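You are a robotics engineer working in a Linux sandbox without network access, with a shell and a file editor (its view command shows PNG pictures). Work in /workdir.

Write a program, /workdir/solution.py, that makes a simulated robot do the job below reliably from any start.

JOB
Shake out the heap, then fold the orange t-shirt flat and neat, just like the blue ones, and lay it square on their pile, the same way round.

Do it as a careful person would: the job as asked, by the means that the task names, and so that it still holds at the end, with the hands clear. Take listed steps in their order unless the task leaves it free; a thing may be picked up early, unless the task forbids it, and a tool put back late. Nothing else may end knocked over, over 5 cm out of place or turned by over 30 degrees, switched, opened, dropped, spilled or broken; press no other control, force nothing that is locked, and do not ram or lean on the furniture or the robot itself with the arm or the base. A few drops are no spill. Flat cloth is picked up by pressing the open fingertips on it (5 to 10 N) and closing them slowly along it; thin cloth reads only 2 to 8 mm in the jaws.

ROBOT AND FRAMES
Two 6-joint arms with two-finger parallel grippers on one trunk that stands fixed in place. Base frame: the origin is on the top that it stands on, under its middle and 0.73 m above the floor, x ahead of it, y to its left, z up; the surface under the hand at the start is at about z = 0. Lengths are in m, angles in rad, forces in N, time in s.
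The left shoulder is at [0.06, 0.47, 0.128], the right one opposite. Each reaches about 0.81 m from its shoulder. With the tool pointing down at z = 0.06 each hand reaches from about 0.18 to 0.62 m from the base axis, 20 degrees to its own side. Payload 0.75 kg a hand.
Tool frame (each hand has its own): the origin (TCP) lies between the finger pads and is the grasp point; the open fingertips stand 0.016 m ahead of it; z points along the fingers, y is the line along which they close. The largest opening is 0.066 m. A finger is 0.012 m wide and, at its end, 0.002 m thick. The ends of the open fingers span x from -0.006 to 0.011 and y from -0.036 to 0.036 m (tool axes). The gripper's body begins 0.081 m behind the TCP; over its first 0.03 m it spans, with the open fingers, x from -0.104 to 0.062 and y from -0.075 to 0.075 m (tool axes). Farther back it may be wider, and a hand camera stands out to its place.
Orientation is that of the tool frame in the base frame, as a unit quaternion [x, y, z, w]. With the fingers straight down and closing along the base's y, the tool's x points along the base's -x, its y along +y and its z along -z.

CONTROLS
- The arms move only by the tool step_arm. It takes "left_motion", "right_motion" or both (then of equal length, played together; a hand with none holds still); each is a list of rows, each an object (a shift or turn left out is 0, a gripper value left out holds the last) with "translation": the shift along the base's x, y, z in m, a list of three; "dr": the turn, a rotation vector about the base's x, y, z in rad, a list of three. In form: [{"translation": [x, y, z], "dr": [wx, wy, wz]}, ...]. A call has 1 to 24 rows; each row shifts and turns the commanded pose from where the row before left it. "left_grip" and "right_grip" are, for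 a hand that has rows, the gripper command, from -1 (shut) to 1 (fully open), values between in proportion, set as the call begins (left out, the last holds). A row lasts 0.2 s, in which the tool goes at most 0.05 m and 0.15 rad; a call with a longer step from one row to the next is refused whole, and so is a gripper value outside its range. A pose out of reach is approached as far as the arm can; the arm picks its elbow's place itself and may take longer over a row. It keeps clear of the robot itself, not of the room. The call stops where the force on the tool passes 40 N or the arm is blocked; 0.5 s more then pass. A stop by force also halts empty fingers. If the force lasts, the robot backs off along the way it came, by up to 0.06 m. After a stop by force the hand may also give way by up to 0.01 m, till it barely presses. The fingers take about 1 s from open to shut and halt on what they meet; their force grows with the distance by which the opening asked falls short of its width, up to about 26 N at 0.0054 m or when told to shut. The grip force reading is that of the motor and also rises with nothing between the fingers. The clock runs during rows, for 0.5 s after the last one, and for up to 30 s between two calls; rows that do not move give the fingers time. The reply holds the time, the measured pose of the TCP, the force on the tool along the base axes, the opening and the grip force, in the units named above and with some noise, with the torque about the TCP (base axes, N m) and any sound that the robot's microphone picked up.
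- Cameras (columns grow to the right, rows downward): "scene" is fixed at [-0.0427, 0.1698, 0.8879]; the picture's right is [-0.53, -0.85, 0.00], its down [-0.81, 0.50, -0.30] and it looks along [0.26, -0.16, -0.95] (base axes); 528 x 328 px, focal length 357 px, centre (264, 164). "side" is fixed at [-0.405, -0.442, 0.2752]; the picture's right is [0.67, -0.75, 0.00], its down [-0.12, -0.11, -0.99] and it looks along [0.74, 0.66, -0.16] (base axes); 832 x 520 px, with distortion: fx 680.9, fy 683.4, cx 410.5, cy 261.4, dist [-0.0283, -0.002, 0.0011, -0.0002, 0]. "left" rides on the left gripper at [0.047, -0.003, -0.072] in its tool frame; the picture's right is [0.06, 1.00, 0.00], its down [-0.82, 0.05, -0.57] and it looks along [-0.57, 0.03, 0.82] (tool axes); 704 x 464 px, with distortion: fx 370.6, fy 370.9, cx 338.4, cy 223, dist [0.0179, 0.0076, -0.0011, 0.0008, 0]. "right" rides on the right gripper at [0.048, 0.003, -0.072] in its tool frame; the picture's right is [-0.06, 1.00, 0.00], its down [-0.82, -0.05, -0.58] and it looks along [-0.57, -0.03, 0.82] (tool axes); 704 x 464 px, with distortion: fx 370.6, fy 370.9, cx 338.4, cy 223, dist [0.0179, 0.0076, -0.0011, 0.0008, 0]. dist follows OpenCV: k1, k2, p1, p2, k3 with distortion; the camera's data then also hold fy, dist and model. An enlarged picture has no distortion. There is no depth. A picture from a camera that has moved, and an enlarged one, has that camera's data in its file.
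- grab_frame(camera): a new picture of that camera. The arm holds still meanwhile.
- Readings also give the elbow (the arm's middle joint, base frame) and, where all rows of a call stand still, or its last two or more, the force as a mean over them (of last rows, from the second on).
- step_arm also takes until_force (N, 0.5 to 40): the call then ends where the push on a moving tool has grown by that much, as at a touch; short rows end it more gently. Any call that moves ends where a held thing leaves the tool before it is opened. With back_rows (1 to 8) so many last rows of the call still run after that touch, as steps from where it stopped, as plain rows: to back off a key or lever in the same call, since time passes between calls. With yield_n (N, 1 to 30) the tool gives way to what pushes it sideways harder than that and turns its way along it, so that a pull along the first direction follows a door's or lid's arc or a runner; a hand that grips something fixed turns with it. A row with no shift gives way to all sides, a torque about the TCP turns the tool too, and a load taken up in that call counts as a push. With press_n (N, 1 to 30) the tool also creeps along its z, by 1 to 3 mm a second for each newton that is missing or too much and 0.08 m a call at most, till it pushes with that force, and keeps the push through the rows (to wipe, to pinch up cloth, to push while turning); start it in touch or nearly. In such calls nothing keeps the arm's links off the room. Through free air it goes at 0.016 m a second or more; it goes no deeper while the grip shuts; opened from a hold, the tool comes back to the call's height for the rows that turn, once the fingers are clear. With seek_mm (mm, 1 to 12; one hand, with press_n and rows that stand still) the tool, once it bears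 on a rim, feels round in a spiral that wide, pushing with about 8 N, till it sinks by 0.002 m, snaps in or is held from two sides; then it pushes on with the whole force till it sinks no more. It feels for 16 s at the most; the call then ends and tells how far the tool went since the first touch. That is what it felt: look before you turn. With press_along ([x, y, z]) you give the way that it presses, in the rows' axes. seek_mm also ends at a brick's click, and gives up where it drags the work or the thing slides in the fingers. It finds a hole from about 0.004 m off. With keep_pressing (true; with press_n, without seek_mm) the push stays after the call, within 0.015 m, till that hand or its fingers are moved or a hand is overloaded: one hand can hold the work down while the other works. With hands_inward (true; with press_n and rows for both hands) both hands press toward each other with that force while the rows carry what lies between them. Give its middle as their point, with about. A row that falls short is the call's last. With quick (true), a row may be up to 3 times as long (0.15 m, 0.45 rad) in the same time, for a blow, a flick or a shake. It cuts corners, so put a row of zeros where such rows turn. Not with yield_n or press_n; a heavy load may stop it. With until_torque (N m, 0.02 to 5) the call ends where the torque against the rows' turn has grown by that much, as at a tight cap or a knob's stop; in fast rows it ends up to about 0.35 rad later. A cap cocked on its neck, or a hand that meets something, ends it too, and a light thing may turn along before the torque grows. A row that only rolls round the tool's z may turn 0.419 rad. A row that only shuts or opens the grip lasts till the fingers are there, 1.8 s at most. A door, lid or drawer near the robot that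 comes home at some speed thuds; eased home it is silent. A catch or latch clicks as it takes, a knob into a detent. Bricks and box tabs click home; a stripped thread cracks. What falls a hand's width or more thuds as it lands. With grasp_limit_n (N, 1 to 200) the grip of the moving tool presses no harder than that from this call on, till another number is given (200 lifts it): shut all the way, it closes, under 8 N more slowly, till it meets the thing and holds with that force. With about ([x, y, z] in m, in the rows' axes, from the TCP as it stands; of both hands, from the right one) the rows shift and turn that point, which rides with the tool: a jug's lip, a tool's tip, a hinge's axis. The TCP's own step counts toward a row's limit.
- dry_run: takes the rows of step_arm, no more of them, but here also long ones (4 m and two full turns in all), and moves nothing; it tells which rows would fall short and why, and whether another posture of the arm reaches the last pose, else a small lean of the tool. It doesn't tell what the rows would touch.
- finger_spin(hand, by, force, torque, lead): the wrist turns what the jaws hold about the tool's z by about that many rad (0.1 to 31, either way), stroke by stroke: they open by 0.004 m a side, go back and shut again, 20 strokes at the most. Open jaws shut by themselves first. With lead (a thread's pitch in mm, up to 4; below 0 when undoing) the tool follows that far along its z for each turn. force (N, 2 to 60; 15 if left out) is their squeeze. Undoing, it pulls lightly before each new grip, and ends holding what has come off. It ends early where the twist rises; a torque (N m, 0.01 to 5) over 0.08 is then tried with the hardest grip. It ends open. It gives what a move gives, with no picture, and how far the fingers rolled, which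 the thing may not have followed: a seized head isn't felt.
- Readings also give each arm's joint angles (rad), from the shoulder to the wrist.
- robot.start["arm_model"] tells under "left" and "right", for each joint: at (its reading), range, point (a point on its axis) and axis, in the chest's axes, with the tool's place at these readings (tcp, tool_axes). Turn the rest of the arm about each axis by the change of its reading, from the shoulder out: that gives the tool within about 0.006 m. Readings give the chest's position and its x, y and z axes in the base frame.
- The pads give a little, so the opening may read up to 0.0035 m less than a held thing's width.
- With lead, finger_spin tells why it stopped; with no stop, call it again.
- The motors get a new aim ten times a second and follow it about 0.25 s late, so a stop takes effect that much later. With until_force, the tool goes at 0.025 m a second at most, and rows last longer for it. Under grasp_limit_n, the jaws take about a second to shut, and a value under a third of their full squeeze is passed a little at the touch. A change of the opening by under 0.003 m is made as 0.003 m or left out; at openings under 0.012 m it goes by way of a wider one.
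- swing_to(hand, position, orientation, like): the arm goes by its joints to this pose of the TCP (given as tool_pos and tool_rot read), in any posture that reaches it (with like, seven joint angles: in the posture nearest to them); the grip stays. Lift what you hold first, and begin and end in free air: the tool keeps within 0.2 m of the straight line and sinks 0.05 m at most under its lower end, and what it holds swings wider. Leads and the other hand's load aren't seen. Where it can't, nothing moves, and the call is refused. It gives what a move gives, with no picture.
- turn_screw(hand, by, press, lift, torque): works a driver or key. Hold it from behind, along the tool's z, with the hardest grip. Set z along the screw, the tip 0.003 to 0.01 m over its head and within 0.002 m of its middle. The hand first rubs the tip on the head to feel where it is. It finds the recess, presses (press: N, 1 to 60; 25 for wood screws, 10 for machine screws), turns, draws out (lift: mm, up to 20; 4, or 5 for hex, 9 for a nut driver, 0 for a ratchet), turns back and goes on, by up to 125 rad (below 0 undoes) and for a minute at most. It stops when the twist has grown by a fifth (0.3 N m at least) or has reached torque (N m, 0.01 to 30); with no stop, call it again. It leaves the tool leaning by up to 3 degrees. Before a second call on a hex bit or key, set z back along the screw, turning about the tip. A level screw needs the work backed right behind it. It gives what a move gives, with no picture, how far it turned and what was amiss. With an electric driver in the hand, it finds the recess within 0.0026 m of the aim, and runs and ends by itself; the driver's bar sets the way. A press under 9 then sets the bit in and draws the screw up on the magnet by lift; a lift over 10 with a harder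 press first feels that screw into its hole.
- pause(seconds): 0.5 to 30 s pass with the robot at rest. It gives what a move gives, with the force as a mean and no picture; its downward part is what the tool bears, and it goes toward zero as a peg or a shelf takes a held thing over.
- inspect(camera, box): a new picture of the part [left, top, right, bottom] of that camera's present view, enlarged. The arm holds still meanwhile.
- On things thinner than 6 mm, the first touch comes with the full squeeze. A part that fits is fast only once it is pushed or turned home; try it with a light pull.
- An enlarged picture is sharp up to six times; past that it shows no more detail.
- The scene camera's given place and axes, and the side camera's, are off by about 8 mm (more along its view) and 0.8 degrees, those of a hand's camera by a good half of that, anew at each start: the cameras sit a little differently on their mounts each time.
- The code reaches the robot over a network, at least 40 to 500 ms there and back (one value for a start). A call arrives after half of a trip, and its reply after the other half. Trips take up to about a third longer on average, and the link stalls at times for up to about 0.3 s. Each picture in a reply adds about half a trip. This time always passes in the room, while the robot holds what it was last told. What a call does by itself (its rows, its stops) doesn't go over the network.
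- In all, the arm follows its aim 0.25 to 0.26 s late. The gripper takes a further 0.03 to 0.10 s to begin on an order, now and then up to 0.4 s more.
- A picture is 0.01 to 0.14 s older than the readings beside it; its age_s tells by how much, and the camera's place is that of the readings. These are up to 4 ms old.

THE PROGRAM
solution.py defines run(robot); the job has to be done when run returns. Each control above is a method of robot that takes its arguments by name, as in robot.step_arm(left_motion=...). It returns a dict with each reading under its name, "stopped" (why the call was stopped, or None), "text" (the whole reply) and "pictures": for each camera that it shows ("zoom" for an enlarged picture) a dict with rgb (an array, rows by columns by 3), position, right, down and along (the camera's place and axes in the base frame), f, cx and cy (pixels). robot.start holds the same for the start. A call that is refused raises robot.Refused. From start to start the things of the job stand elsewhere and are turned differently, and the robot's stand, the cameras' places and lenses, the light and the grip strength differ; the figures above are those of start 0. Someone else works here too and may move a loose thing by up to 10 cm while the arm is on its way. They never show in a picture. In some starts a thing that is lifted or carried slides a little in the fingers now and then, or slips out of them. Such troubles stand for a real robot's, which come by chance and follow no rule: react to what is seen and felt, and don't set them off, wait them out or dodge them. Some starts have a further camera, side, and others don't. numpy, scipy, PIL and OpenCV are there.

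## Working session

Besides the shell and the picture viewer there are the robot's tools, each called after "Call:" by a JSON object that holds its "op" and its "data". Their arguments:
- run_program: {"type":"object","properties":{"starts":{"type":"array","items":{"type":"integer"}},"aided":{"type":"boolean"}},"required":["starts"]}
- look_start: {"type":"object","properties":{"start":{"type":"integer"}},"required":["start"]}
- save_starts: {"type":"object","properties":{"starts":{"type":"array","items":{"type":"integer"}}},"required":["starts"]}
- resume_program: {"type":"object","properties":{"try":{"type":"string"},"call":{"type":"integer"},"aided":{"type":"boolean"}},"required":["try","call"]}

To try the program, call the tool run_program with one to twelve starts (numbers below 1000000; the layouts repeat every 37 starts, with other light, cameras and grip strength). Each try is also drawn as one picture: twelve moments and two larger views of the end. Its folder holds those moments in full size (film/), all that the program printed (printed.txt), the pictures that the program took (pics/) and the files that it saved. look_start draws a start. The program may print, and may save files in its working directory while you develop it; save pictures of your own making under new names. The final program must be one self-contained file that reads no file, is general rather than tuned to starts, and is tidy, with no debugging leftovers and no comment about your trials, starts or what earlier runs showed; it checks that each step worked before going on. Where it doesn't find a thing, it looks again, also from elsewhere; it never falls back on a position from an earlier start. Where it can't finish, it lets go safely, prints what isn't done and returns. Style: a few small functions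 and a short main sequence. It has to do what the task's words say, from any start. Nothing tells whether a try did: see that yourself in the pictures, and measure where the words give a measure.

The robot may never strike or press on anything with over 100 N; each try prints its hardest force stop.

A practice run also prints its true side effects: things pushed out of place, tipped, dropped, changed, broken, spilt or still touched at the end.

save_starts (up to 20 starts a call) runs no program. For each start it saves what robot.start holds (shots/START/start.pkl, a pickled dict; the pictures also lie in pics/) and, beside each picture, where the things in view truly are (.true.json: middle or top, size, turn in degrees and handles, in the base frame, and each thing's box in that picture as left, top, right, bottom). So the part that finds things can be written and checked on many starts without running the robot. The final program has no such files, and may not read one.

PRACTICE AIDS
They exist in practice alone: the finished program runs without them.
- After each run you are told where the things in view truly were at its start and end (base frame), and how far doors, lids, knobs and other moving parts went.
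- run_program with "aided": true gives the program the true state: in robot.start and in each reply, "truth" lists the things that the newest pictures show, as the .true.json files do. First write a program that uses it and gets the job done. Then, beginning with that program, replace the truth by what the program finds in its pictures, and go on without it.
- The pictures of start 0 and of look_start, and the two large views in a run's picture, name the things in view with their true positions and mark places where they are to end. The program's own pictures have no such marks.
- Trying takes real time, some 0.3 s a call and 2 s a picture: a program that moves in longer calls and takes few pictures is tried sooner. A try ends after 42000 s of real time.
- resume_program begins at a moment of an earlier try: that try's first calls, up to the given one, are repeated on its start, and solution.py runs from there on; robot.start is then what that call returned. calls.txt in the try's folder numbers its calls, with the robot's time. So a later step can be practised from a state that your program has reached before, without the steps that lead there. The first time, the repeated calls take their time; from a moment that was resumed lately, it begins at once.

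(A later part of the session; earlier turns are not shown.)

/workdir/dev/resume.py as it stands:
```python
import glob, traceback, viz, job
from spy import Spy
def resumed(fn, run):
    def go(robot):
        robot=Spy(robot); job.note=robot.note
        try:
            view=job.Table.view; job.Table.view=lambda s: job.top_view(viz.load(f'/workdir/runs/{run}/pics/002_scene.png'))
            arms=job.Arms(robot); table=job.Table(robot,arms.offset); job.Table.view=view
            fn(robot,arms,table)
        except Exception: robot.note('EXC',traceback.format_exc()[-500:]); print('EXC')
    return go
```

```bash
cd /workdir && cat solution.py && wc -l dev/job.py && sed -n 1,420p dev/job.py
```

```text
import sys; sys.path.insert(0,'/workdir/dev')
from job import *
import job
from resume import resumed
def f(robot,arms,table):
    arms.offset.update({'left':np.array([0.016,0.006]),'right':np.array([0.014,0.008])})
    site=Site(np.array([0.2,-0.003]),0.2,'left')
    job.look=lambda a:[robot.grab_frame(camera=c) for c in("scene",)]
    site=fold_in_half(arms,table,site)
    pile=Site(np.array([0.507,0.178]),np.radians(52),'right')
    lay_on_pile(arms,table,site,pile)
    survey(arms,pile.middle)
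run=resumed(f,'031_start4')
804 dev/job.py
"""Shake out the orange t-shirt, fold it like the blue ones and lay it on their pile."""
from collections import namedtuple
from contextlib import suppress

import cv2
import numpy as np
from numpy.linalg import norm
from scipy import ndimage
from scipy.spatial.transform import Rotation

HANDS = ("left", "right")
OTHER = {"left": "right", "right": "left"}
SIDE = {"left": 1.0, "right": -1.0}
SHOULDER = {h: np.array([0.06, 0.47 * SIDE[h], 0.128]) for h in HANDS}
LIMB, WRIST_REACH, WRIST_BEND, WRIST_ROLL, HAND_LENGTH, TIP, FULL_GAP = 0.303, 0.58, (0.18, 2.0), 2.8, 0.216, 0.016, 0.066

# Pictures are resampled onto this map of the table.
CELL = 0.002
GRID = np.stack(np.meshgrid(np.arange(0.9, -0.2, -CELL), np.arange(0.6, -0.5, -CELL), indexing="ij"), -1)

# The flat shirt, as (across, toward the hem) from its middle.
HALF_WIDTH, PILE_TOP, RUN_UP = 0.102, 0.053, 0.34
HALF = np.array([(0.03, -0.222), (0.058, -0.236), (0.16, -0.191), (0.268, -0.128), (0.215, -0.031),
                 (0.173, -0.041), (0.173, 0.236)])
OUTLINE = np.vstack([HALF, HALF[::-1] * (-1, 1)])
HOLDS = np.array([(0.16, 0.22), (0.246, -0.122)])  # hem corner, sleeve tip
FOLDED = np.array([(0.06, -0.109), (0.1, -0.094), (0.101, 0.05), (0.095, 0.115)])


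class Setback(Exception):
    """A step did not work out."""


def note(*a): pass


def require(condition, complaint):
    if not condition:
        raise Setback(complaint)


# ---------------------------------------------------------------- geometry

def at(xy, z):
    return np.array([xy[0], xy[1], z])


def direction(v):
    return np.arctan2(v[1], v[0])


def heading(angle):
    return np.stack([np.cos(angle), np.sin(angle)], -1)


def turned(points, angle):
    return points[..., :1] * heading(angle) + points[..., 1:] * heading(angle + np.pi / 2)


def reach(hand, xy):
    return norm(xy - SHOULDER[hand][:2], axis=-1)


def along(polygon, step):
    return np.vstack([np.linspace(p, q, 1 + int(norm(q - p) / step), endpoint=False)
                      for p, q in zip(polygon, np.roll(polygon, -1, 0))])


class Site(namedtuple("Site", "middle angle hem_hand")):
    """A shirt lying crosswise before the robot, its hem toward one hand."""

    def point(self, away, toward_hem):
        return self.middle + turned(np.array([away, toward_hem * SIDE[self.hem_hand]]), self.angle)

    def local(self, xy):
        return turned(xy - self.middle, -self.angle) * (1, SIDE[self.hem_hand])

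    def distance(self):
        return np.sum(self.middle * heading(self.angle), -1)

    def yaw(self, hand):
        return self.angle - SIDE[hand] * np.pi / 2

    def holds(self):
        return zip((self.hem_hand, OTHER[self.hem_hand]), HOLDS)


# ---------------------------------------------------------------- pictures

def cells(points):
    return np.rint((GRID[0, 0] - points) / CELL).astype(np.int32)


def sample(field, points):
    i = np.clip(cells(points), 0, np.array(field.shape) - 1)
    return field[i[..., 0], i[..., 1]]


def filled(polygon):
    return cv2.fillPoly(np.zeros(GRID.shape[:2], np.uint8), [cells(polygon)[:, ::-1].copy()], 1) > 0


def depth_in(mask):
    """Distance from the mask's edge, positive inside."""
    inside, outside = (cv2.distanceTransform(m.astype(np.uint8), cv2.DIST_L2, 5).clip(0.5, 999) for m in (mask, ~mask))
    return (inside - outside) * CELL


def grown(mask, by):
    return depth_in(mask) > -by


def largest(mask):
    labels, count = ndimage.label(ndimage.binary_opening(mask, iterations=2))
    return ndimage.binary_fill_holes(labels == 1 + np.argmax(np.bincount(labels.ravel(), minlength=2)[1:]))


def further_in(mask, xy, by):
    points = GRID[mask]
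    distances = norm(points - xy, axis=1)
    return xy + by * heading(direction(points[distances < distances.min() + 0.05].mean(0) - xy))


def project(pic, points):
    d = points - pic["position"]
    depth = np.maximum(d @ pic["along"], 1e-3)
    x, y = d @ pic["right"] / depth, d @ pic["down"] / depth
    k1, k2 = pic.get("dist", (0, 0))[:2]
    r = np.minimum(x * x + y * y, 4)
    k = 1 + r * (k1 + r * k2)
    return np.stack([pic["cx"] + pic["f"] * x * k, pic["cy"] + pic.get("fy", pic["f"]) * y * k], -1)


def top_view(pic, z=0.005, part=True):
    """The picture (or a part of it) as a map of the plane at height z; black where it shows nothing."""
    uv = project(pic, np.dstack([GRID, np.full(GRID.shape[:2], z)])).astype(np.float32) - 0.5
    return cv2.remap(np.maximum(pic["rgb"], 1) * part, uv[..., 0], uv[..., 1], cv2.INTER_LINEAR)


def channels(view):
    return cv2.GaussianBlur(view.astype(np.float32), (0, 0), 0.7).transpose(2, 0, 1)


def orange(view):
    r, g, b = channels(view)
    return (r > 0.98 * g) & (r > 1.7 * b) & (r > 35)


def blue(view):
    r, g, b = channels(view)
    return (b > 1.45 * r) & (b > 1.17 * g) & (b > 20)


def shows_print(view, cloth):
    r, g, b = channels(view)
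    return np.sum((g > 0.72 * r) & (g > 1.5 * b) & grown(cloth, -0.01)) * CELL ** 2 > 2e-4


def free_table(view, cloth):
    """The plain surface that the cloth lies on."""
    log = np.log(view.astype(np.float32) + 12)
    slope = np.max([ndimage.gaussian_gradient_magnitude(log[..., c], 1.5) for c in range(3)], 0)
    plain = ((slope < 0.03) | grown(cloth, 0.022)) & view.any(2)
    labels, _ = ndimage.label(ndimage.binary_opening(plain, iterations=4))
    return grown(grown(labels == np.bincount(labels[cloth]).argmax(), 0.012), -0.006)


# ---------------------------------------------------------------- the shirt's outline
# A fit is (x, y, turn, fold normal, fold distance): the flat shirt, folded over along at most one line.

MAP_MIDDLE = GRID.mean((0, 1))
PATTERN = depth_in(filled(OUTLINE + MAP_MIDDLE))
RIM = along(OUTLINE, 0.03)


def past_fold(fit, q):
    normal = heading(fit[..., 3:4])
    return q[..., :1] * normal[..., :1] + q[..., 1:] * normal[..., 1:] - fit[..., None, 4:], normal


def placed(fit, q):
    d, normal = past_fold(fit, q)
    return turned(q - 2 * np.maximum(d, 0) * normal, fit[..., 2:3]) + fit[..., None, :2]


def fit_depth(fit, points):
    q = turned(points - fit[..., None, :2], -fit[..., 2:3])
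    d, normal = past_fold(fit, q)
    layers = sample(PATTERN, q + MAP_MIDDLE), sample(PATTERN, q - 2 * d * normal + MAP_MIDDLE)
    return np.minimum(-d[..., 0], np.maximum(*layers))


def search(cost, seeds, spread, breadth=300, rounds=50):
    """Minimise cost by shrinking random steps from the best of the seeds."""
    rng, costs = np.random.default_rng(0), cost(seeds)
    for keep, scale in zip(np.geomspace(breadth, 6, rounds).astype(int), np.geomspace(1, 0.05, rounds)):
        seeds, costs = seeds[np.argsort(costs)[:keep]], np.sort(costs)[:keep]
        trials = seeds + rng.normal(size=(max(3, breadth // keep), *seeds.shape)) * spread * scale
        trials, costs = np.vstack([seeds[None], trials]), np.vstack([costs, cost(trials)])
        seeds, costs = trials[costs.argmin(0), np.arange(len(seeds))], costs.min(0)
    return seeds[costs.argmin()], costs.min()


def misfit(*distances):
    return sum(np.log1p((d / 0.008) ** 2).mean(-1) for d in distances)


def edge_points(mask, hidden):
    edge = GRID[mask & ~ndimage.binary_erosion(mask) & ~grown(hidden & ~mask, 0.006)]
    require(len(edge) > 50, "too little of the cloth's edge is in view")
    return np.random.default_rng(0).permutation(edge)[:130]


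def fit_shirt(cloth, hidden, site=None, fold=1.0):
    """The best fit to the cloth's silhouette; given a site, that of a shirt lying about there, its near side folded at fold."""
    edge, outside = edge_points(cloth, hidden), np.maximum(-depth_in(cloth | hidden), 0)

    def cost(fit):
        return misfit(fit_depth(fit, edge), sample(outside, placed(fit, RIM)))
    if site:
        flip = np.pi * (site.hem_hand == "right")
        guess = [*site.middle, site.angle + flip, np.pi - flip, fold]
        return search(cost, np.tile(guess, (60, 1)), [0.02, 0.02, 0.08, 0.06, 0.012], 60)
    seeds = np.random.default_rng(0).uniform([-0.04, -0.04, 0, 0, 0], [0.04, 0.04, 2 * np.pi, 2 * np.pi, 0.55], (9000, 5))
    seeds[:, 4] **= 2
    seeds[:, :2] += GRID[cloth].mean(0) - placed(seeds, 0.75 * RIM).mean(1)
    return search(cost, seeds, [0.02, 0.02, 0.15, 0.2, 0.025], 600)


def site_of(fit):
    return Site(fit[:2], np.arctan(np.tan(fit[2])), "left" if np.cos(fit[2]) > 0 else "right")


# ---------------------------------------------------------------- the table

class Table:
    """What the scene camera shows of the table, with the hands out of the way."""

    def __init__(self, robot, offset):
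        self.robot, self.offset = robot, offset
        view = self.view()
        heap = largest(orange(view) & (GRID[..., 0] > -0.03))
        require(heap.sum() * CELL ** 2 > 0.004, "the orange shirt is not in view")
        self.clutter = grown(orange(view) & ~grown(heap, 0.016), 0.004)
        self.seen = depth_in(view.any(2))
        self.free = free_table(view, heap)
        self.room = np.min([depth_in(self.free | (self.seen < 0.012)), norm(GRID, axis=2) - 0.05,
                            *(reach(h, GRID) - 0.11 for h in HANDS)], 0)
        self.shaking_site = self.best_site(self.lacks_to_shake, "left")
        self.sites = {h: self.best_site(self.lacks_to_fold, h) for h in HANDS}

    def view(self):
        return top_view(self.robot.grab_frame(camera="scene")["pictures"]["scene"])

    def look(self):
        view = self.view()
        cloth = largest(orange(view) & ~self.clutter)
        require(cloth.sum() * CELL ** 2 > 0.003, "the orange shirt is not in view")
        return cloth, view

    def best_site(self, lacks, hem_hand):
        def cost(p):
            return np.sum(np.maximum(list(lacks(Site(p[..., :2], p[..., 2], hem_hand))), 0) ** 2, 0) + 1e-3 * p[..., 2] ** 2
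        seeds = np.random.default_rng(0).uniform([0.1, -0.2, -0.8], [0.4, 0.2, 0.8], (2000, 3))
        p, c = search(cost, seeds, [0.01, 0.01, 0.05], 40, 20)
        note("site", hem_hand, p.round(3), round(c * 1000, 1))
        return Site(p[:2], p[2], hem_hand)

    def cramped(self, site, outline, ends):
        """By how much a shirt laid at the site lacks room or view, and the hands that lay it lack room or reach."""
        for q in outline:
            yield from (0.3 * (0.03 - sample(field, site.point(*q))) for field in (self.room, self.seen))
        for hand, (a, b) in ends:
            end = site.point(a, b)
            yield from (4 * (0.2 - reach(hand, end)), 4 * (0.15 - norm(end, axis=-1)), 0.4 * (0.05 - end[..., 0]),
                        0.5 * (reach(hand, site.point(RUN_UP, b)) - 0.66))

    def lacks_to_shake(self, site):
        yield from self.cramped(site, along(np.array([(-0.13, -0.27), (0.19, -0.1), (0.19, 0.1), (-0.13, 0.27)]), 0.06),
                                [("left", (-0.11, 0.24)), ("right", (-0.11, -0.24))])
        yield from (9 * (0.18 - site.distance()), 0.2 * (site.distance() - 0.22))
        for hand in HANDS:
            sleeve = site.point(0.18, -0.03 * SIDE[hand])
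            yield from (2 * (0.04 - sample(self.room, sleeve)), 2 * (reach(hand, sleeve) - 0.66))

    def lacks_to_fold(self, site):
        yield from self.cramped(site, RIM[RIM[:, 0] > -0.18][::2], [(h, (0.02 - a, b)) for h, (a, b) in site.holds()])
        yield from (0.02 - sample(self.room, site.point(a, b)) for a in (-0.11, 0.11) for b in np.linspace(-0.23, 0.23, 14))
        for hand, q in site.holds():
            yield from (4 * (0.035 - sample(self.room, site.point(*q))), reach(hand, site.point(*q)) - 0.56)
        yield from (3 * (reach(site.hem_hand, site.point(0.1, -0.18)) - 0.69),
                    3 * (reach(OTHER[site.hem_hand], site.point(0.08, 0.22)) - 0.72), 9 * (0.2 - site.distance()))

    def hold_near(self, cloth, hand, xy, depth=0.013):
        """The spot just inside the cloth's edge that the hand can pinch nearest to xy, and how far off it is."""
        points = GRID[cloth]
        misses = norm(points - xy, axis=1) + 2 * abs(depth_in(cloth)[cloth] - depth) + ~self.can_pinch(hand, points)
        return points[misses.argmin()], misses.min()

    def can_pinch(self, hand, xy):
        return (sample(self.room, xy) > 0.005) & (abs(reach(hand, xy + self.offset[hand]) - 0.445) < 0.275) & (norm(xy, axis=-1) > 0.11)


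# ---------------------------------------------------------------- the arms
# A pose is (x, y, z, yaw, tilt x, tilt y): the fingertips' place, the heading across which they close,
# and the way and angle by which the fingers lean from straight down.

def tilted(tilt):
    return Rotation.from_rotvec(tilt @ np.array([(0, -1, 0), (1, 0, 0)]))


def fingers(tilt):
    return tilted(tilt).apply([0, 0, -1])


def moved(pose, by):
    return pose + np.pad(by, (0, 6 - len(by)))


def within_reach(arm, yaw, tilt):
    """The yaw and tilt nearest to those asked with which the fingertips get to arm from the shoulder."""
    leans, outward = np.linspace(-1, 2, 301), heading(direction(arm))
    tilts = np.multiply(tilt, np.clip((0.77 - norm(arm)) / 0.05, 0, 1)) + leans[:, None] * outward
    wrists = arm - HAND_LENGTH * fingers(tilts)
    span = norm(wrists, axis=1)
    slopes = np.arccos(wrists[:, 2] / span) + np.arccos(np.minimum(span / (2 * LIMB), 1))
    bends = np.pi - tilts @ outward - slopes
    i = np.argmin(np.maximum(span - WRIST_REACH, 0) + abs(bends - np.clip(bends, *WRIST_BEND)) + 0.055 * abs(leans))
    _, elbow_axis, forearm = Rotation.from_euler("ZY", [direction(wrists[i]), slopes[i]]).as_matrix().T
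    wrist_axis = tilted(-tilts[i]).apply(np.cross(forearm, fingers(tilts[i])) + 0.1 * elbow_axis)
    unrolled = direction([wrist_axis[1], -wrist_axis[0]])
    return unrolled if yaw is None else np.clip(yaw, unrolled - WRIST_ROLL, unrolled + WRIST_ROLL), *tilts[i]


def steps_between(start, end, count):
    """The TCP's shifts and turns along the way from one pose to another."""
    poses = np.linspace(start, end, count + 1)
    turns = tilted(poses[:, 4:]) * Rotation.from_rotvec(poses[:, 3:4] * (0, 0, 1))
    return np.diff(poses[:, :3] - TIP * fingers(poses[:, 4:]), axis=0), (turns[1:] * turns[:-1].inv()).as_rotvec()


class Arms:
    """Both arms, moved by the places of their fingertips."""

    def __init__(self, robot):
        self.robot, self.now = robot, robot.start
        self.aim = {h: self.measured(h) for h in HANDS}
        self.offset = {h: np.zeros(2) for h in HANDS}  # from the scene camera's map to each hand's own

    def measured(self, hand):
        turn, joints = Rotation.from_quat(self.now[hand + "_tool_rot"]), self.now[hand + "_joint angles"]
        ahead = turn.apply([0, 0, 1])
        tilt = np.arctan2(norm(ahead[:2]), -ahead[2]) * heading(direction(ahead))
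        yaw = np.unwrap([SIDE[hand] * (joints[-1] - joints[0]), direction((tilted(-tilt) * turn).apply([-1, 0, 0]))])[1]
        return np.array([*self.now[hand + "_tool_pos"] + TIP * ahead, yaw, *tilt])

    def tip(self, hand):
        return self.measured(hand)[:3] - at(self.offset[hand], 0)

    def holds(self, hand, least=0.0004):
        return least < self.now[hand + "_finger_gap"] < 0.025

    def pose(self, hand, xy, z, yaw=None, tilt=(0, 0)):
        tip = at(xy + self.offset[hand], z)
        return np.array([*tip, *within_reach(tip - SHOULDER[hand], yaw, tilt)])

    def withdrawn(self, hand, by):
        return moved(self.aim[hand], -by * fingers(self.aim[hand][4:]))

    def shifted(self, hand, by):
        x, y, z, yaw, *tilt = moved(self.aim[hand], by)
        return self.pose(hand, (x, y) - self.offset[hand], z, yaw, tilt)

    def parked(self, hand):
        return self.pose(hand, (0.29, 0.42 * SIDE[hand]), 0.18)

    def call(self, rows, ends, gap, **options):
        grips = {} if gap is None else {h + "_grip": 2 * gap / FULL_GAP - 1 for h in rows}
        self.now = self.robot.step_arm(**{h + "_motion": r for h, r in rows.items()}, **grips, **options)
        for h, end in ends.items():
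            pose = self.measured(h)
            sag = 0.01 if rows[h][-1]["translation"][2] < -0.01 else 0.05  # friction holds a rising arm low
            lag = np.clip(end - pose, (-0.01, -0.01, -0.01, -0.1, -0.1, -0.1), (0.01, 0.01, sag, 0.1, 0.1, 0.1))
            if "press_n" in options:
                lag[2] = -0.006
            self.aim[h] = pose if self.now["stopped"] else pose + lag
        require(not self.now["stopped"], self.now["stopped"])
        require(all(norm((ends[h] - self.aim[h])[:2]) < 0.03 for h in ends), "an arm fell short of its aim")

    def go(self, paths, gap=None, step=0.049, **options):
        """Lead each hand through its list of poses, the hands keeping time with each other."""
        rows, poses = {h: [] for h in paths}, {h: [self.aim[h]] for h in paths}
        for i in range(max(map(len, paths.values()))):
            legs = {h: (poses[h][-1], path[min(i, len(path) - 1)]) for h, path in paths.items()}
            longest = 8 * norm([steps_between(*leg, 8) for leg in legs.values()], axis=3).max((0, 2))
            count = 1 + int(max(longest / (step, max(0.145, 3 * step))))
            for h, leg in legs.items():
                rows[h] += [{"translation": d.tolist(), "dr": w.tolist()} for d, w in zip(*steps_between(*leg, count))]
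                poses[h] += list(np.linspace(*leg, count + 1)[1:])
        if step > 0.05:
            options["quick"] = True
        for i in range(0, max(map(len, rows.values())), 24):
            self.call({h: rows[h][i:i + 24] for h in paths}, {h: poses[h][:i + 25][-1] for h in paths}, gap, **options)

    def carry(self, paths, **options):
        self.go(paths, **options)
        require(all(map(self.holds, paths)), "the cloth slipped from the fingers")

    def let_go(self, hands=HANDS, gap=0.035, brush=None):
        """Open the fingers and draw them back, or on by the shift brush to wipe the held edge flat; then park."""
        paths = {}
        for h in hands:
            back = -fingers(self.aim[h][4:])
            clear = 0.04 * back if brush is None else at(brush, 0.012)
            paths[h] = [self.shifted(h, by) for by in (0.001 * back, 0.002 * back, clear / 2, clear, clear + 0.01 * back + (0, 0, 0.06))] + [self.parked(h)]
        self.go(paths, gap, 0.09)

    def sight(self, hand, xy, cloth, colour=orange, z=0.005):
        """Match the hand camera's view of the cloth near xy with the map, and so correct that hand's offset."""
        pic = self.robot.grab_frame(camera=hand)["pictures"][hand]
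```

```bash
cd /workdir && sed -n 420,900p dev/job.py
```

```text
        pic = self.robot.grab_frame(camera=hand)["pictures"][hand]
        u, v = project(pic, self.measured(hand)[:3])
        rows, columns = np.indices(pic["rgb"].shape[:2])[..., None]
        clear = (rows < v - 0.11 * pic["f"]) | (abs(columns - u) < (5 * self.now[hand + "_finger_gap"] - 0.06) * pic["f"])
        found = colour(top_view(pic, z))
        known = grown(top_view(pic, z, clear).any(2), -0.003) & (norm(GRID - xy - self.offset[hand], axis=2) < 0.08)
        if found[known].sum() < 60:
            return
        steps = np.arange(-0.04, 0.041, CELL)
        shifts = np.stack(np.meshgrid(steps, steps), -1).reshape(-1, 2)
        wrong = (sample(cloth, GRID[known][::3] - self.offset[hand] - shifts[:, None]) != found[known][::3]).mean(1)
        best = np.argmin(wrong + 30 * np.sum(shifts ** 2, 1))
        slant = (xy + self.offset[hand] - pic["position"][:2]) / (pic["position"][2] - z)
        doubt = np.clip(norm(slant) - 0.7, 0, 1) * (shifts[best] @ slant) / (slant @ slant)  # seen aslant, raised cloth seems farther off
        if wrong[best] < 0.2:
            self.offset[hand] = np.clip(self.offset[hand] + shifts[best] - doubt * slant, -0.05, 0.05)
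        note("sight", hand, xy.round(3), self.offset[hand].round(3), round(wrong[best], 3))

    def over(self, hand, spot, z, back=0.0):
        xy, yaw, *tilt = spot
        pose = self.pose(hand, xy, z, yaw, *tilt)
        if reach(hand, xy + self.offset[hand]) > 0.59:  # only fingers that close across their lean both meet the table
            level = self.pose(hand, xy, z)[3]
            pose = self.pose(hand, xy, z, level + np.pi * np.fix((pose[3] - level) / 2.2), *tilt)
        return moved(pose, -back * fingers(pose[4:]))

    def hover(self, spots, gap, z=0.0):
        self.go({h: [self.over(h, s, z + up, 0.05) for up in (0.07, 0.025)] for h, s in spots.items()}, gap, 0.07)

    def pinch(self, spots, z=0.0):
        """Press the open fingertips on each hand's (place, yaw, tilt) and close them; True if all hold cloth."""
        press = dict(press_n=5, press_along=[0, 0, -1])
        for slack in (0.0, 0.01):
            low = {h: z + slack + np.interp(reach(h, s[0]), (0.55, 0.72), (0.006, 0.022)) for h, s in spots.items()}
            with suppress(Setback):
                self.go({h: [self.over(h, s, low[h] + up) for up in [0.03] + 7 * [0]] for h, s in spots.items()}, **press)
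                break
        for _ in range(2):
            with suppress(Setback):
                self.go({h: [self.withdrawn(h, 0.0004 * i) for i in range(1, 6)] for h in spots}, 0, **press)
                break
        return all(map(self.holds, spots))

    def take(self, spots, cloth, gap=0.036, least=0.0004):
        """Pinch the cloth at each hand's spot, again where the jaws hold less than least."""
        for _ in range(3):
            self.hover(spots, gap)
            for h, (xy, *_) in spots.items():
                self.sight(h, xy, cloth)
            self.pinch(spots)
            spots = {h: (further_in(cloth, xy, 0.004), *rest) for h, (xy, *rest) in spots.items() if not self.holds(h, least)}
            if not spots:
                return True
            self.go({h: [self.withdrawn(h, by) for by in (0.005, 0.012)] for h in spots}, gap)
        return False


# ---------------------------------------------------------------- spreading

def far_tip(table, cloth, hand, origin):
    """A spot just inside that end of the cloth which is farthest from origin."""
    points = GRID[cloth]
    points = points[table.can_pinch(hand, points)]
    require(len(points), "the shirt is out of reach")
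    return further_in(cloth, points[norm(points - origin, axis=1).argmax()], 0.016)


def trail(arms, hand, x, length):
    """Let the shirt hang from one hand and draw it out on the table toward that hand's side."""
    y = min(length - 0.33, 0.06)
    way = (-0.08, 0.3), (y, length + 0.03), (y - 0.05, length - 0.05), (-0.2, 0.15), (0.2 - length if length < 0.5 else -0.33, 0.13)
    arms.carry({hand: [arms.pose(hand, (x + 0.04 * (y < -0.3), -y * SIDE[hand]), z) for y, z in way]}, step=0.07)


def take_far_tip(arms, table, hand, origin):
    for _ in range(3):
        cloth, _ = table.look()
        spot = far_tip(table, cloth, hand, origin)
        note("tip", spot)
        require(norm(spot - arms.tip(OTHER[hand])[:2]) > 0.25, "the shirt hangs bunched up")
        if arms.take({hand: (spot, None)}, cloth, 0.04):
            return
        arms.let_go([hand])
    raise Setback("the end of the shirt could not be picked up")


def lean_back(xy):
    """A tilt that keeps the wrist out in front while the fingertips come close to the robot."""
    return np.clip((xy[0] - 0.1) / HAND_LENGTH, -0.45, 0), 0


def shake_and_lay(arms, ends, far_end, angle):
    """Shake the shirt and draw it onto the table against the heading angle, from far_end to the hands' ends."""
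    away = heading(angle)
    drops = {h: (far_end - ends[h]) @ away for h in HANDS}

    def hanging(h, ahead, above):
        return at(ends[h] + (drops[h] + ahead) * away, drops[h] + above)

    def lead(way, step):
        arms.carry({h: [arms.pose(h, p[:2], p[2], angle - SIDE[h] * np.pi / 2, lean_back(p)) for p in way(h)] for h in HANDS}, step=step)
    run_up = max(a for a in np.arange(-0.2, 0.11, 0.01) if a == -0.2 or all(norm(hanging(h, a, 0.04) - SHOULDER[h]) < 0.75 for h in HANDS))
    lead(lambda h: [hanging(h, run_up - 0.16, 0.06)], 0.07)
    lead(lambda h: [hanging(h, run_up - 0.09 - 0.08 * (i % 2), 0.09 - 0.05 * (i % 2)) for i in range(5)], 0.13)
    lead(lambda h: [hanging(h, run_up, 0.04), hanging(h, run_up, 0.02), at(ends[h] + 0.05 * away, 0.06), at(ends[h], 0.03)], 0.049)


def put_down(arms):
    middle = (arms.tip("left") + arms.tip("right")) / 2
    arms.go({h: [moved(arms.aim[h], at(0.05 * (middle - arms.tip(h)), -0.018))] for h in HANDS})
    arms.let_go()


def shake_out(arms, table, cloth):
    """Go hand over hand to two far ends of the shirt, shake it between them and lay it down."""
    site = table.shaking_site
    x = np.clip(site.middle[0] - 0.02, 0.17, 0.21)
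    spot = GRID.reshape(-1, 2)[np.argmax(depth_in(cloth) * table.can_pinch("right", GRID))]
    heights = (0.05, 0) if cloth.sum() * CELL ** 2 < 0.04 else (0, 0)
    for z in heights:
        arms.hover({"right": (spot, None)}, 0.04, z)
        if arms.pinch({"right": (spot, None)}, z):
            break
    require(arms.holds("right"), "the heap could not be picked up")
    trail(arms, "right", x, 0.38)
    arms.let_go(["right"])
    take_far_tip(arms, table, "right", (x, -0.4))
    trail(arms, "right", x, 0.53)
    take_far_tip(arms, table, "left", (x, -0.4))
    apart = arms.tip("right") - arms.tip("left")
    span = min(0.52, norm(apart[:2]) + 0.45 * apart[2])
    note("span", round(span, 3))
    shake_and_lay(arms, {h: site.point(-0.11, SIDE[h] * span / 2) for h in HANDS}, site.point(0.24, 0), site.angle)
    put_down(arms)


def open_side(table, cloth, fit, sides=(1, -1)):
    """Spots for both hands, first the hem corner and then the sleeve tip of the side that lies most open, or None."""
    depth, choices = depth_in(cloth), []
    for holds in (HOLDS * (s, 1) for s in sides):
        d, normal = past_fold(fit, holds)
        doubled = np.sum(abs(d[:, 0]) * (sample(PATTERN, holds - 2 * d * normal + MAP_MIDDLE) > -0.01))
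        buried = sum(abs(sample(depth, placed(fit, RIM[norm(RIM - q, axis=1) < 0.06]))).mean() for q in holds)
        for hands in (HANDS, HANDS[::-1]):
            spots, misses = zip(*(table.hold_near(cloth, h, p) for h, p in zip(hands, placed(fit, holds))))
            flaw = doubled + buried + sum(misses) + 0.3 * max(0, max(map(reach, hands, spots)) - 0.55)
            note("side", hands[0], np.round([doubled, buried, flaw], 3), np.round(spots, 3).tolist())
            if flaw < 0.2 and norm(spots[0] - spots[1]) > 0.26:
                choices.append((flaw, {h: (p, direction(q - p)) for h, p, q in zip(hands, spots, spots[::-1])}))
    return min(choices, key=lambda c: c[0])[1] if choices else None


def take_side(arms, table, site=None, fold=1.0):
    """Pinch the hem corner and sleeve of one side (given a site, the far one). Returns the hem's hand and the fit."""
    for _ in range(3):
        cloth, _ = table.look()
        if cloth.sum() * CELL ** 2 < 0.07:
            break
        fit, cost = fit_shirt(cloth, ~table.free, site, fold)
        note("fit", fit.round(3).tolist(), round(cost, 2), "area", round(cloth.sum() * CELL ** 2, 3))
        cloth = cloth | (fit_depth(fit, GRID) > 0) & (table.seen < 0.006)
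        spots = open_side(table, cloth, fit, [SIDE[site.hem_hand]] if site else (1, -1))
        if cost > 1.7 or not spots:
            break
        if arms.take(spots, cloth):
            return next(iter(spots)), fit
        arms.let_go()
    return None, None


def lay_sideways(arms, table, site):
    """Lay the shirt, held by one side, at the site. Returns where it lies, and whether flat on its front."""
    holds = np.array([site.point(0.02 - a, b) for a, b in HOLDS])
    squeeze = min(1, (norm(arms.tip("left") - arms.tip("right")) + 0.005) / norm(holds[0] - holds[1]))
    ends = {h: holds.mean(0) + squeeze * (p - holds.mean(0)) for (h, _), p in zip(site.holds(), holds)}
    for slant in (0.13, 0.25):
        shake_and_lay(arms, ends, site.point(0.265, -0.128), site.angle - slant * SIDE[site.hem_hand])
        cloth, view = table.look()
        hidden = ~table.free | (view.max(2) < 0.6 * np.median(view[table.free & ~cloth]))
        fit, cost = fit_shirt(cloth, grown(hidden, 0.006) | (site.local(GRID)[..., 0] < -0.1), site)
        short = -sample(depth_in(cloth | grown(hidden, 0.006)), placed(fit, RIM[(RIM[:, 0] > -0.08) & (RIM[:, 0] < 0.2)])).min()
        note("laid", fit.round(3).tolist(), round(cost, 2), "short", round(short, 3), "print", shows_print(view, cloth), "squeeze", squeeze)
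        if shows_print(view, cloth) or cost > 1.3:
            return site_of(fit) if cost < 1.7 else None, False
        if short < 0.022:
            return site_of(fit), True
    return site_of(fit), False


def spread_face_down(arms, table):
    """Get the shirt flat on its front, its near side still in the hands."""
    site = None
    for _ in range(7):
        hem_hand, _ = take_side(arms, table, site)
        if not hem_hand:
            site = shake_out(arms, table, table.look()[0])
            continue
        site, ready = lay_sideways(arms, table, table.sites[hem_hand])
        if ready:
            return site
        put_down(arms)
    raise Setback("the shirt would not lie flat")


# ---------------------------------------------------------------- folding

def fold_side(arms, site, sign, line):
    """Turn the held side of the shirt (the far one if sign is 1) over, at the distance line from its middle."""
    paths = {}
    for (h, (held, _)), taken_up in zip(site.holds(), (0.014, 0.025)):
        a, b = site.local(arms.tip(h)[:2])
        start, end = abs(a), 2 * line - held + taken_up
        note("flap", h, np.round([a, b, line, end], 3))
        paths[h] = []
        for t in np.linspace(0, np.pi, 6)[1:]:
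            xy = site.point(sign * np.interp(np.cos(t), (-1, 1), (end, start)), b)
            tilt = sign * max(0.19 * t, sign * lean_back(xy)[0]) * heading(site.angle)
            paths[h].append(arms.pose(h, xy, 0.016 + 0.6 * (held - line) * np.sin(t), site.yaw(h), tilt))
    arms.carry(paths, step=0.045)
    arms.let_go(brush=-sign * 0.035 * heading(site.angle))


def fold_sides(arms, table, site):
    fold_side(arms, site, -1, HALF_WIDTH)
    hem_hand, fit = take_side(arms, table, site, HALF_WIDTH)
    require(hem_hand, "the far side of the shirt could not be picked up")
    site = site_of(fit)
    fold_side(arms, site, 1, HALF_WIDTH + 0.6 * (HALF_WIDTH - fit[4]))
    return site


def corner(cloth, site, side, end, inside=(0, 0)):
    """The spot, in the site's axes, that lies so far inside one side and one end of the cloth."""
    a, b = (site.local(GRID[cloth]) * (side, end)).T
    edge = np.percentile(a[abs(np.percentile(b, 97) - 0.03 - b) < 0.015], 98) + 0.004
    return (np.array([edge, np.percentile(b[abs(edge - 0.025 - a) < 0.01], 99.5) + 0.002]) - inside) * (side, end)


def corner_grip(hand, across, turn, tilt):
    """Yaw and tilt of a hand on an edge that runs along across from the right hand; turn grows by pi as the cloth turns over."""
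    return across - np.pi / 2 - SIDE[hand] * turn, -SIDE[hand] * tilt * heading(across)


def fold_in_half(arms, table, site):
    """Lay the hem on the shoulders, having first drawn these a little nearer to the hem's hand."""
    near, far = site.hem_hand, OTHER[site.hem_hand]
    cloth, _ = table.look()
    across, sides = site.angle + np.pi * (near == "left"), {near: -1, far: 1}
    turns, tilts = {near: (1.1, 2.1), far: (-np.pi, -0.1)}, {near: (0.2, 0.25), far: (0.1, 0.8)}

    def grip(hand, part):
        yaw, tilt = corner_grip(hand, across, np.interp(part, (0, 0.9), turns[hand]), np.interp(part, (0, 0.5), tilts[hand]))
        return yaw, tilt + (hand == far) * part * (site.point(0, -0.4) - site.middle)
    spots = {h: (site.point(*corner(cloth, site, side, 1, (0.016, 0.016))), *grip(h, 0)) for h, side in sides.items()}
    require(arms.take(spots, cloth, 0.04), "the hem could not be picked up")
    starts = np.array([site.local(arms.tip(h)[:2]) for h in sides])
    ends = np.array([corner(cloth, site, side, -1, (0, 0.03)) for side in sides.values()])
    ends[:, 0] = starts[:, 0] + (ends - starts)[:, 0].mean()
    pull = np.clip(min(reach(near, site.point(0.1, -0.18) + arms.offset[near]) - 0.6, 0.78 - reach(far, arms.aim[far][:2])), 0, 0.1)
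    note("hem", starts.round(3).tolist(), ends.round(3).tolist(), round(pull, 3))
    site, paths, starts = site._replace(middle=site.point(0, pull + 0.012)), {}, starts - (0, 0.012)
    for h, start, end in zip(sides, starts, ends):
        way = (0, 0.075, 0), (0.2, 0.15, 0), (0.5, 0.17, 0.004), (0.78, 0.135, 0.012), (0.95, 0.07, 0.014), (1, 0.027, -0.002)
        paths[h] = [arms.pose(h, site.point(*start + (end - start) * part - (sides[h] * inward, 0)), z, *grip(h, part)) for part, z, inward in way]
    arms.carry({h: path[:1] for h, path in paths.items()}, step=0.03)
    arms.carry({h: path[1:] for h, path in paths.items()})
    arms.let_go(brush=site.point(0, -0.035) - site.middle)
    return site


def take_shoulders(arms, table, site, across, lower):
    """Pinch all layers at both sides, below the shoulders. Returns each hand's turn."""
    cloth, _ = table.look()
    turns = {"left": -np.pi, "right": 0.35} if site.hem_hand == "left" else {"left": 0.75, "right": -0.2}
    spots = {h: (site.point(*corner(cloth, site, SIDE[h] * SIDE[site.hem_hand], -1, (0.02, 0.04 + lower[h]))), *corner_grip(h, across, turn, 0.25))
             for h, turn in turns.items()}
    require(arms.take(spots, cloth, 0.06, 0.0045), "the folded shirt could not be picked up")
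    return {h: SIDE[h] * (across - np.pi / 2 - arms.aim[h][3]) for h in HANDS}


def turning_over(hand, tip, across, turn, part):
    """The pose of a hand that took the shirt's side with that turn, when the shirt is turned over by that part."""
    arm = tip - SHOULDER[hand]
    arm *= min(1, FARTHEST / norm(arm))
    reverse = np.pi * round(turn / np.pi)
    turn = np.interp(part, (0, 1), (turn - reverse, np.pi - turn + reverse))
    yaw, tilt = corner_grip(hand, across, turn, min(2 * part, 0.7))
    edge = at(heading(yaw) + np.cos(turn) * heading(across - np.pi / 2), 2 * np.sin(turn))
    yaw = np.unwrap([yaw, direction(tilted(-np.array(within_reach(arm, yaw, tilt)[1:])).apply(edge))])[1]
    return np.array([*SHOULDER[hand] + arm, *within_reach(arm, yaw - SIDE[hand] * reverse, tilt)])


def lay_on_pile(arms, table, site, pile):
    """Lift the shirt by its shoulders, which turns its front up, and draw it onto the pile, the fold first."""
    across = site.angle + np.pi * (site.hem_hand == "right")
    lower = {"left": 0, "right": np.clip(2 * (reach("right", pile.point(-0.09, -0.067)) - FARTHEST + 0.01), 0, 0.04)}
    turns = take_shoulders(arms, table, site, across, lower)
    look(arms)
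    span = (arms.tip("left") - arms.tip("right"))[:2] @ heading(across) - 0.006
    held = np.mean([arms.aim[h][:2] + lower[h] * heading(across - np.pi / 2) for h in HANDS], 0)
    note("span", round(span, 3), turns, lower)

    def lead(way, **options):
        arms.carry({h: [turning_over(h, at((x, y) + turned(np.array([SIDE[h] * span / 2, lower[h] * np.cos(np.pi * part)]), angle),
                                           z - lower[h] * np.sin(np.pi * part)), angle, turns[h], part)
                        for x, y, z, angle, part in way] for h in HANDS}, **options)

    def rising(b, z, part):
        return [*held + site.point(0.3 * b, b) - site.middle, z, across, part]

    def landing(b, z, part):
        return [*pile.point(0, b), PILE_TOP + z, pile.angle, part]
    lead([rising(0.03, 0.09, 0.15), *np.linspace(rising(0.16, 0.27, 0.5), landing(0.125, 0.245, 0.6), 5)])
    look(arms)
    lead([landing(0.115, 0.19, 0.62), landing(0.035, 0.145, 0.78), landing(-0.035, 0.08, 0.92), landing(-0.067, 0.025, 1)], step=0.035)
    look(arms)
    arms.let_go(gap=0.025)


def survey(arms, xy):
    """The left hand's view of the surroundings of xy from above, and the blue patch in it."""
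    yaw = direction(xy - SHOULDER["left"][:2])
    arms.go({"left": [arms.pose("left", xy - 0.175 * heading(yaw), 0.32, yaw)]}, FULL_GAP, 0.09)
    view = top_view(arms.robot.grab_frame(camera="left")["pictures"]["left"], PILE_TOP)
    return largest(blue(view)), view


def rough_pile(arms):
    for angle in (-0.55, 0.1, -1.1):
        top, _ = survey(arms, SHOULDER["left"][:2] + 0.5 * heading(angle))
        if top.sum() * CELL ** 2 > 0.01:
            top, view = survey(arms, GRID[top].mean(0))
            if 0.03 < top.sum() * CELL ** 2 < 0.07:
                break
    else:
        raise Setback("the blue pile was not found")
    shade = np.log(channels(view)[2] + 1)
    top = largest(top & (shade > np.median(shade[top]) - 0.35))
    middle, _, degrees = cv2.minAreaRect(GRID[top].astype(np.float32))
    lines = ndimage.gaussian_gradient_magnitude(shade, 1.5)
    ways = [Site(np.array(middle), np.radians((degrees + turn + 135) % 360 - 135), "right") for turn in (0, 90, 180, 270)]
    scores = [lines[norm(GRID - way.point(0, -0.055), axis=2) < 0.03].mean() for way in ways]
    note("collar", np.round(np.sort(scores) * 100, 1))
    return ways[np.argmax(scores)]


def find_pile(arms):
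    """The pile as the hands reach it, its fold taking the place of the hem: found from above, then measured from close by."""
    kept, arms.offset["left"] = arms.offset["left"], np.zeros(2)
    pile = rough_pile(arms)
    top = filled(np.array([pile.point(*q) for q in np.vstack([FOLDED, FOLDED[::-1] * (-1, 1)])]))
    corners = []
    for q, turn, z in (FOLDED[3], -0.8, 0.1), (FOLDED[3], -0.8, 0.04), (FOLDED[1], 0.3, 0.04):
        xy, yaw = pile.point(*q), pile.angle + turn
        arms.go({"left": [arms.pose("left", xy - (0.02 + 0.5 * z) * heading(yaw), PILE_TOP + z, yaw)]}, step=0.07)
        arms.sight("left", xy, top, blue, PILE_TOP - 0.005)
        corners.append(xy + arms.offset["left"])
    arms.go({"left": [arms.shifted("left", (0, 0, 0.06)), arms.parked("left")]}, step=0.09)
    arms.offset["left"] = kept
    pile = pile._replace(angle=pile.angle + direction((pile.local(corners[1]) - pile.local(corners[2]))[::-1]) - direction((FOLDED[3] - FOLDED[1])[::-1]))
    pile = pile._replace(middle=pile.middle + corners[1] - pile.point(*FOLDED[3]))
    note("pile", pile.middle.round(3), round(np.degrees(pile.angle), 1))
    return pile


FARTHEST = 0.81


def look(arms): pass


def main(robot):
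    arms = Arms(robot)
    arms.go({h: [arms.pose(h, (0.3, 0.52 * SIDE[h]), 0.24)] for h in HANDS})
    table = Table(robot, arms.offset)
    for _ in range(2):
        try:
            site = fold_sides(arms, table, spread_face_down(arms, table))
            site = fold_in_half(arms, table, site)
            lay_on_pile(arms, table, site, find_pile(arms))
            look(arms)
            return
        except Setback as e:
            note("SETBACK", e)
            arms.let_go()
```

Call:
{"op": "resume_program", "data": {"try": "031_start4", "call": 57, "aided": true}}

```text
start 4: the program ran to its end; ended at 182 s after 29 calls; force stops 0; side effects: none; picture: runs/032_start4/film.png
truly, at the start (base frame, m): orange t-shirt middle [0.138, -0.108, 0.036], its own corners (two of the hem, then the upper outer ends) [[0.186, -0.167, 0.002], [0.117, -0.121, 0.002], [0.201, -0.022, 0.001], [0.121, -0.205, 0.001]], the middle of its top edge [0.114, -0.001, 0.001], 17% lying open; folded blue t-shirt middle [0.507, 0.178, 0.043], turned 52.0 degrees; folded blue t-shirt middle [0.498, 0.188, 0.022], turned 50.0 degrees; guest laundry board middle [0.513, 0.18, 0.007], turned 51.0 degrees
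truly, at the end (base frame, m): orange t-shirt middle [0.508, 0.149, 0.075], its own corners (two of the hem, then the upper outer ends) [[0.41, 0.22, 0.063], [0.48, 0.277, 0.07], [0.478, 0.124, 0.079], [0.53, 0.089, 0.098]], the middle of its top edge [0.457, 0.093, 0.082], 27% lying open; folded blue t-shirt middle [0.507, 0.178, 0.043], turned 52.0 degrees; folded blue t-shirt middle [0.498, 0.188, 0.022], turned 50.0 degrees; guest laundry board middle [0.513, 0.18, 0.007], turned 51.0 degrees
truly, parts that move: airer winch crank turns from 0 (shut) to 1440 (open) degrees: 0 at the start, 0 to 0 on the way, 0 at the end
```

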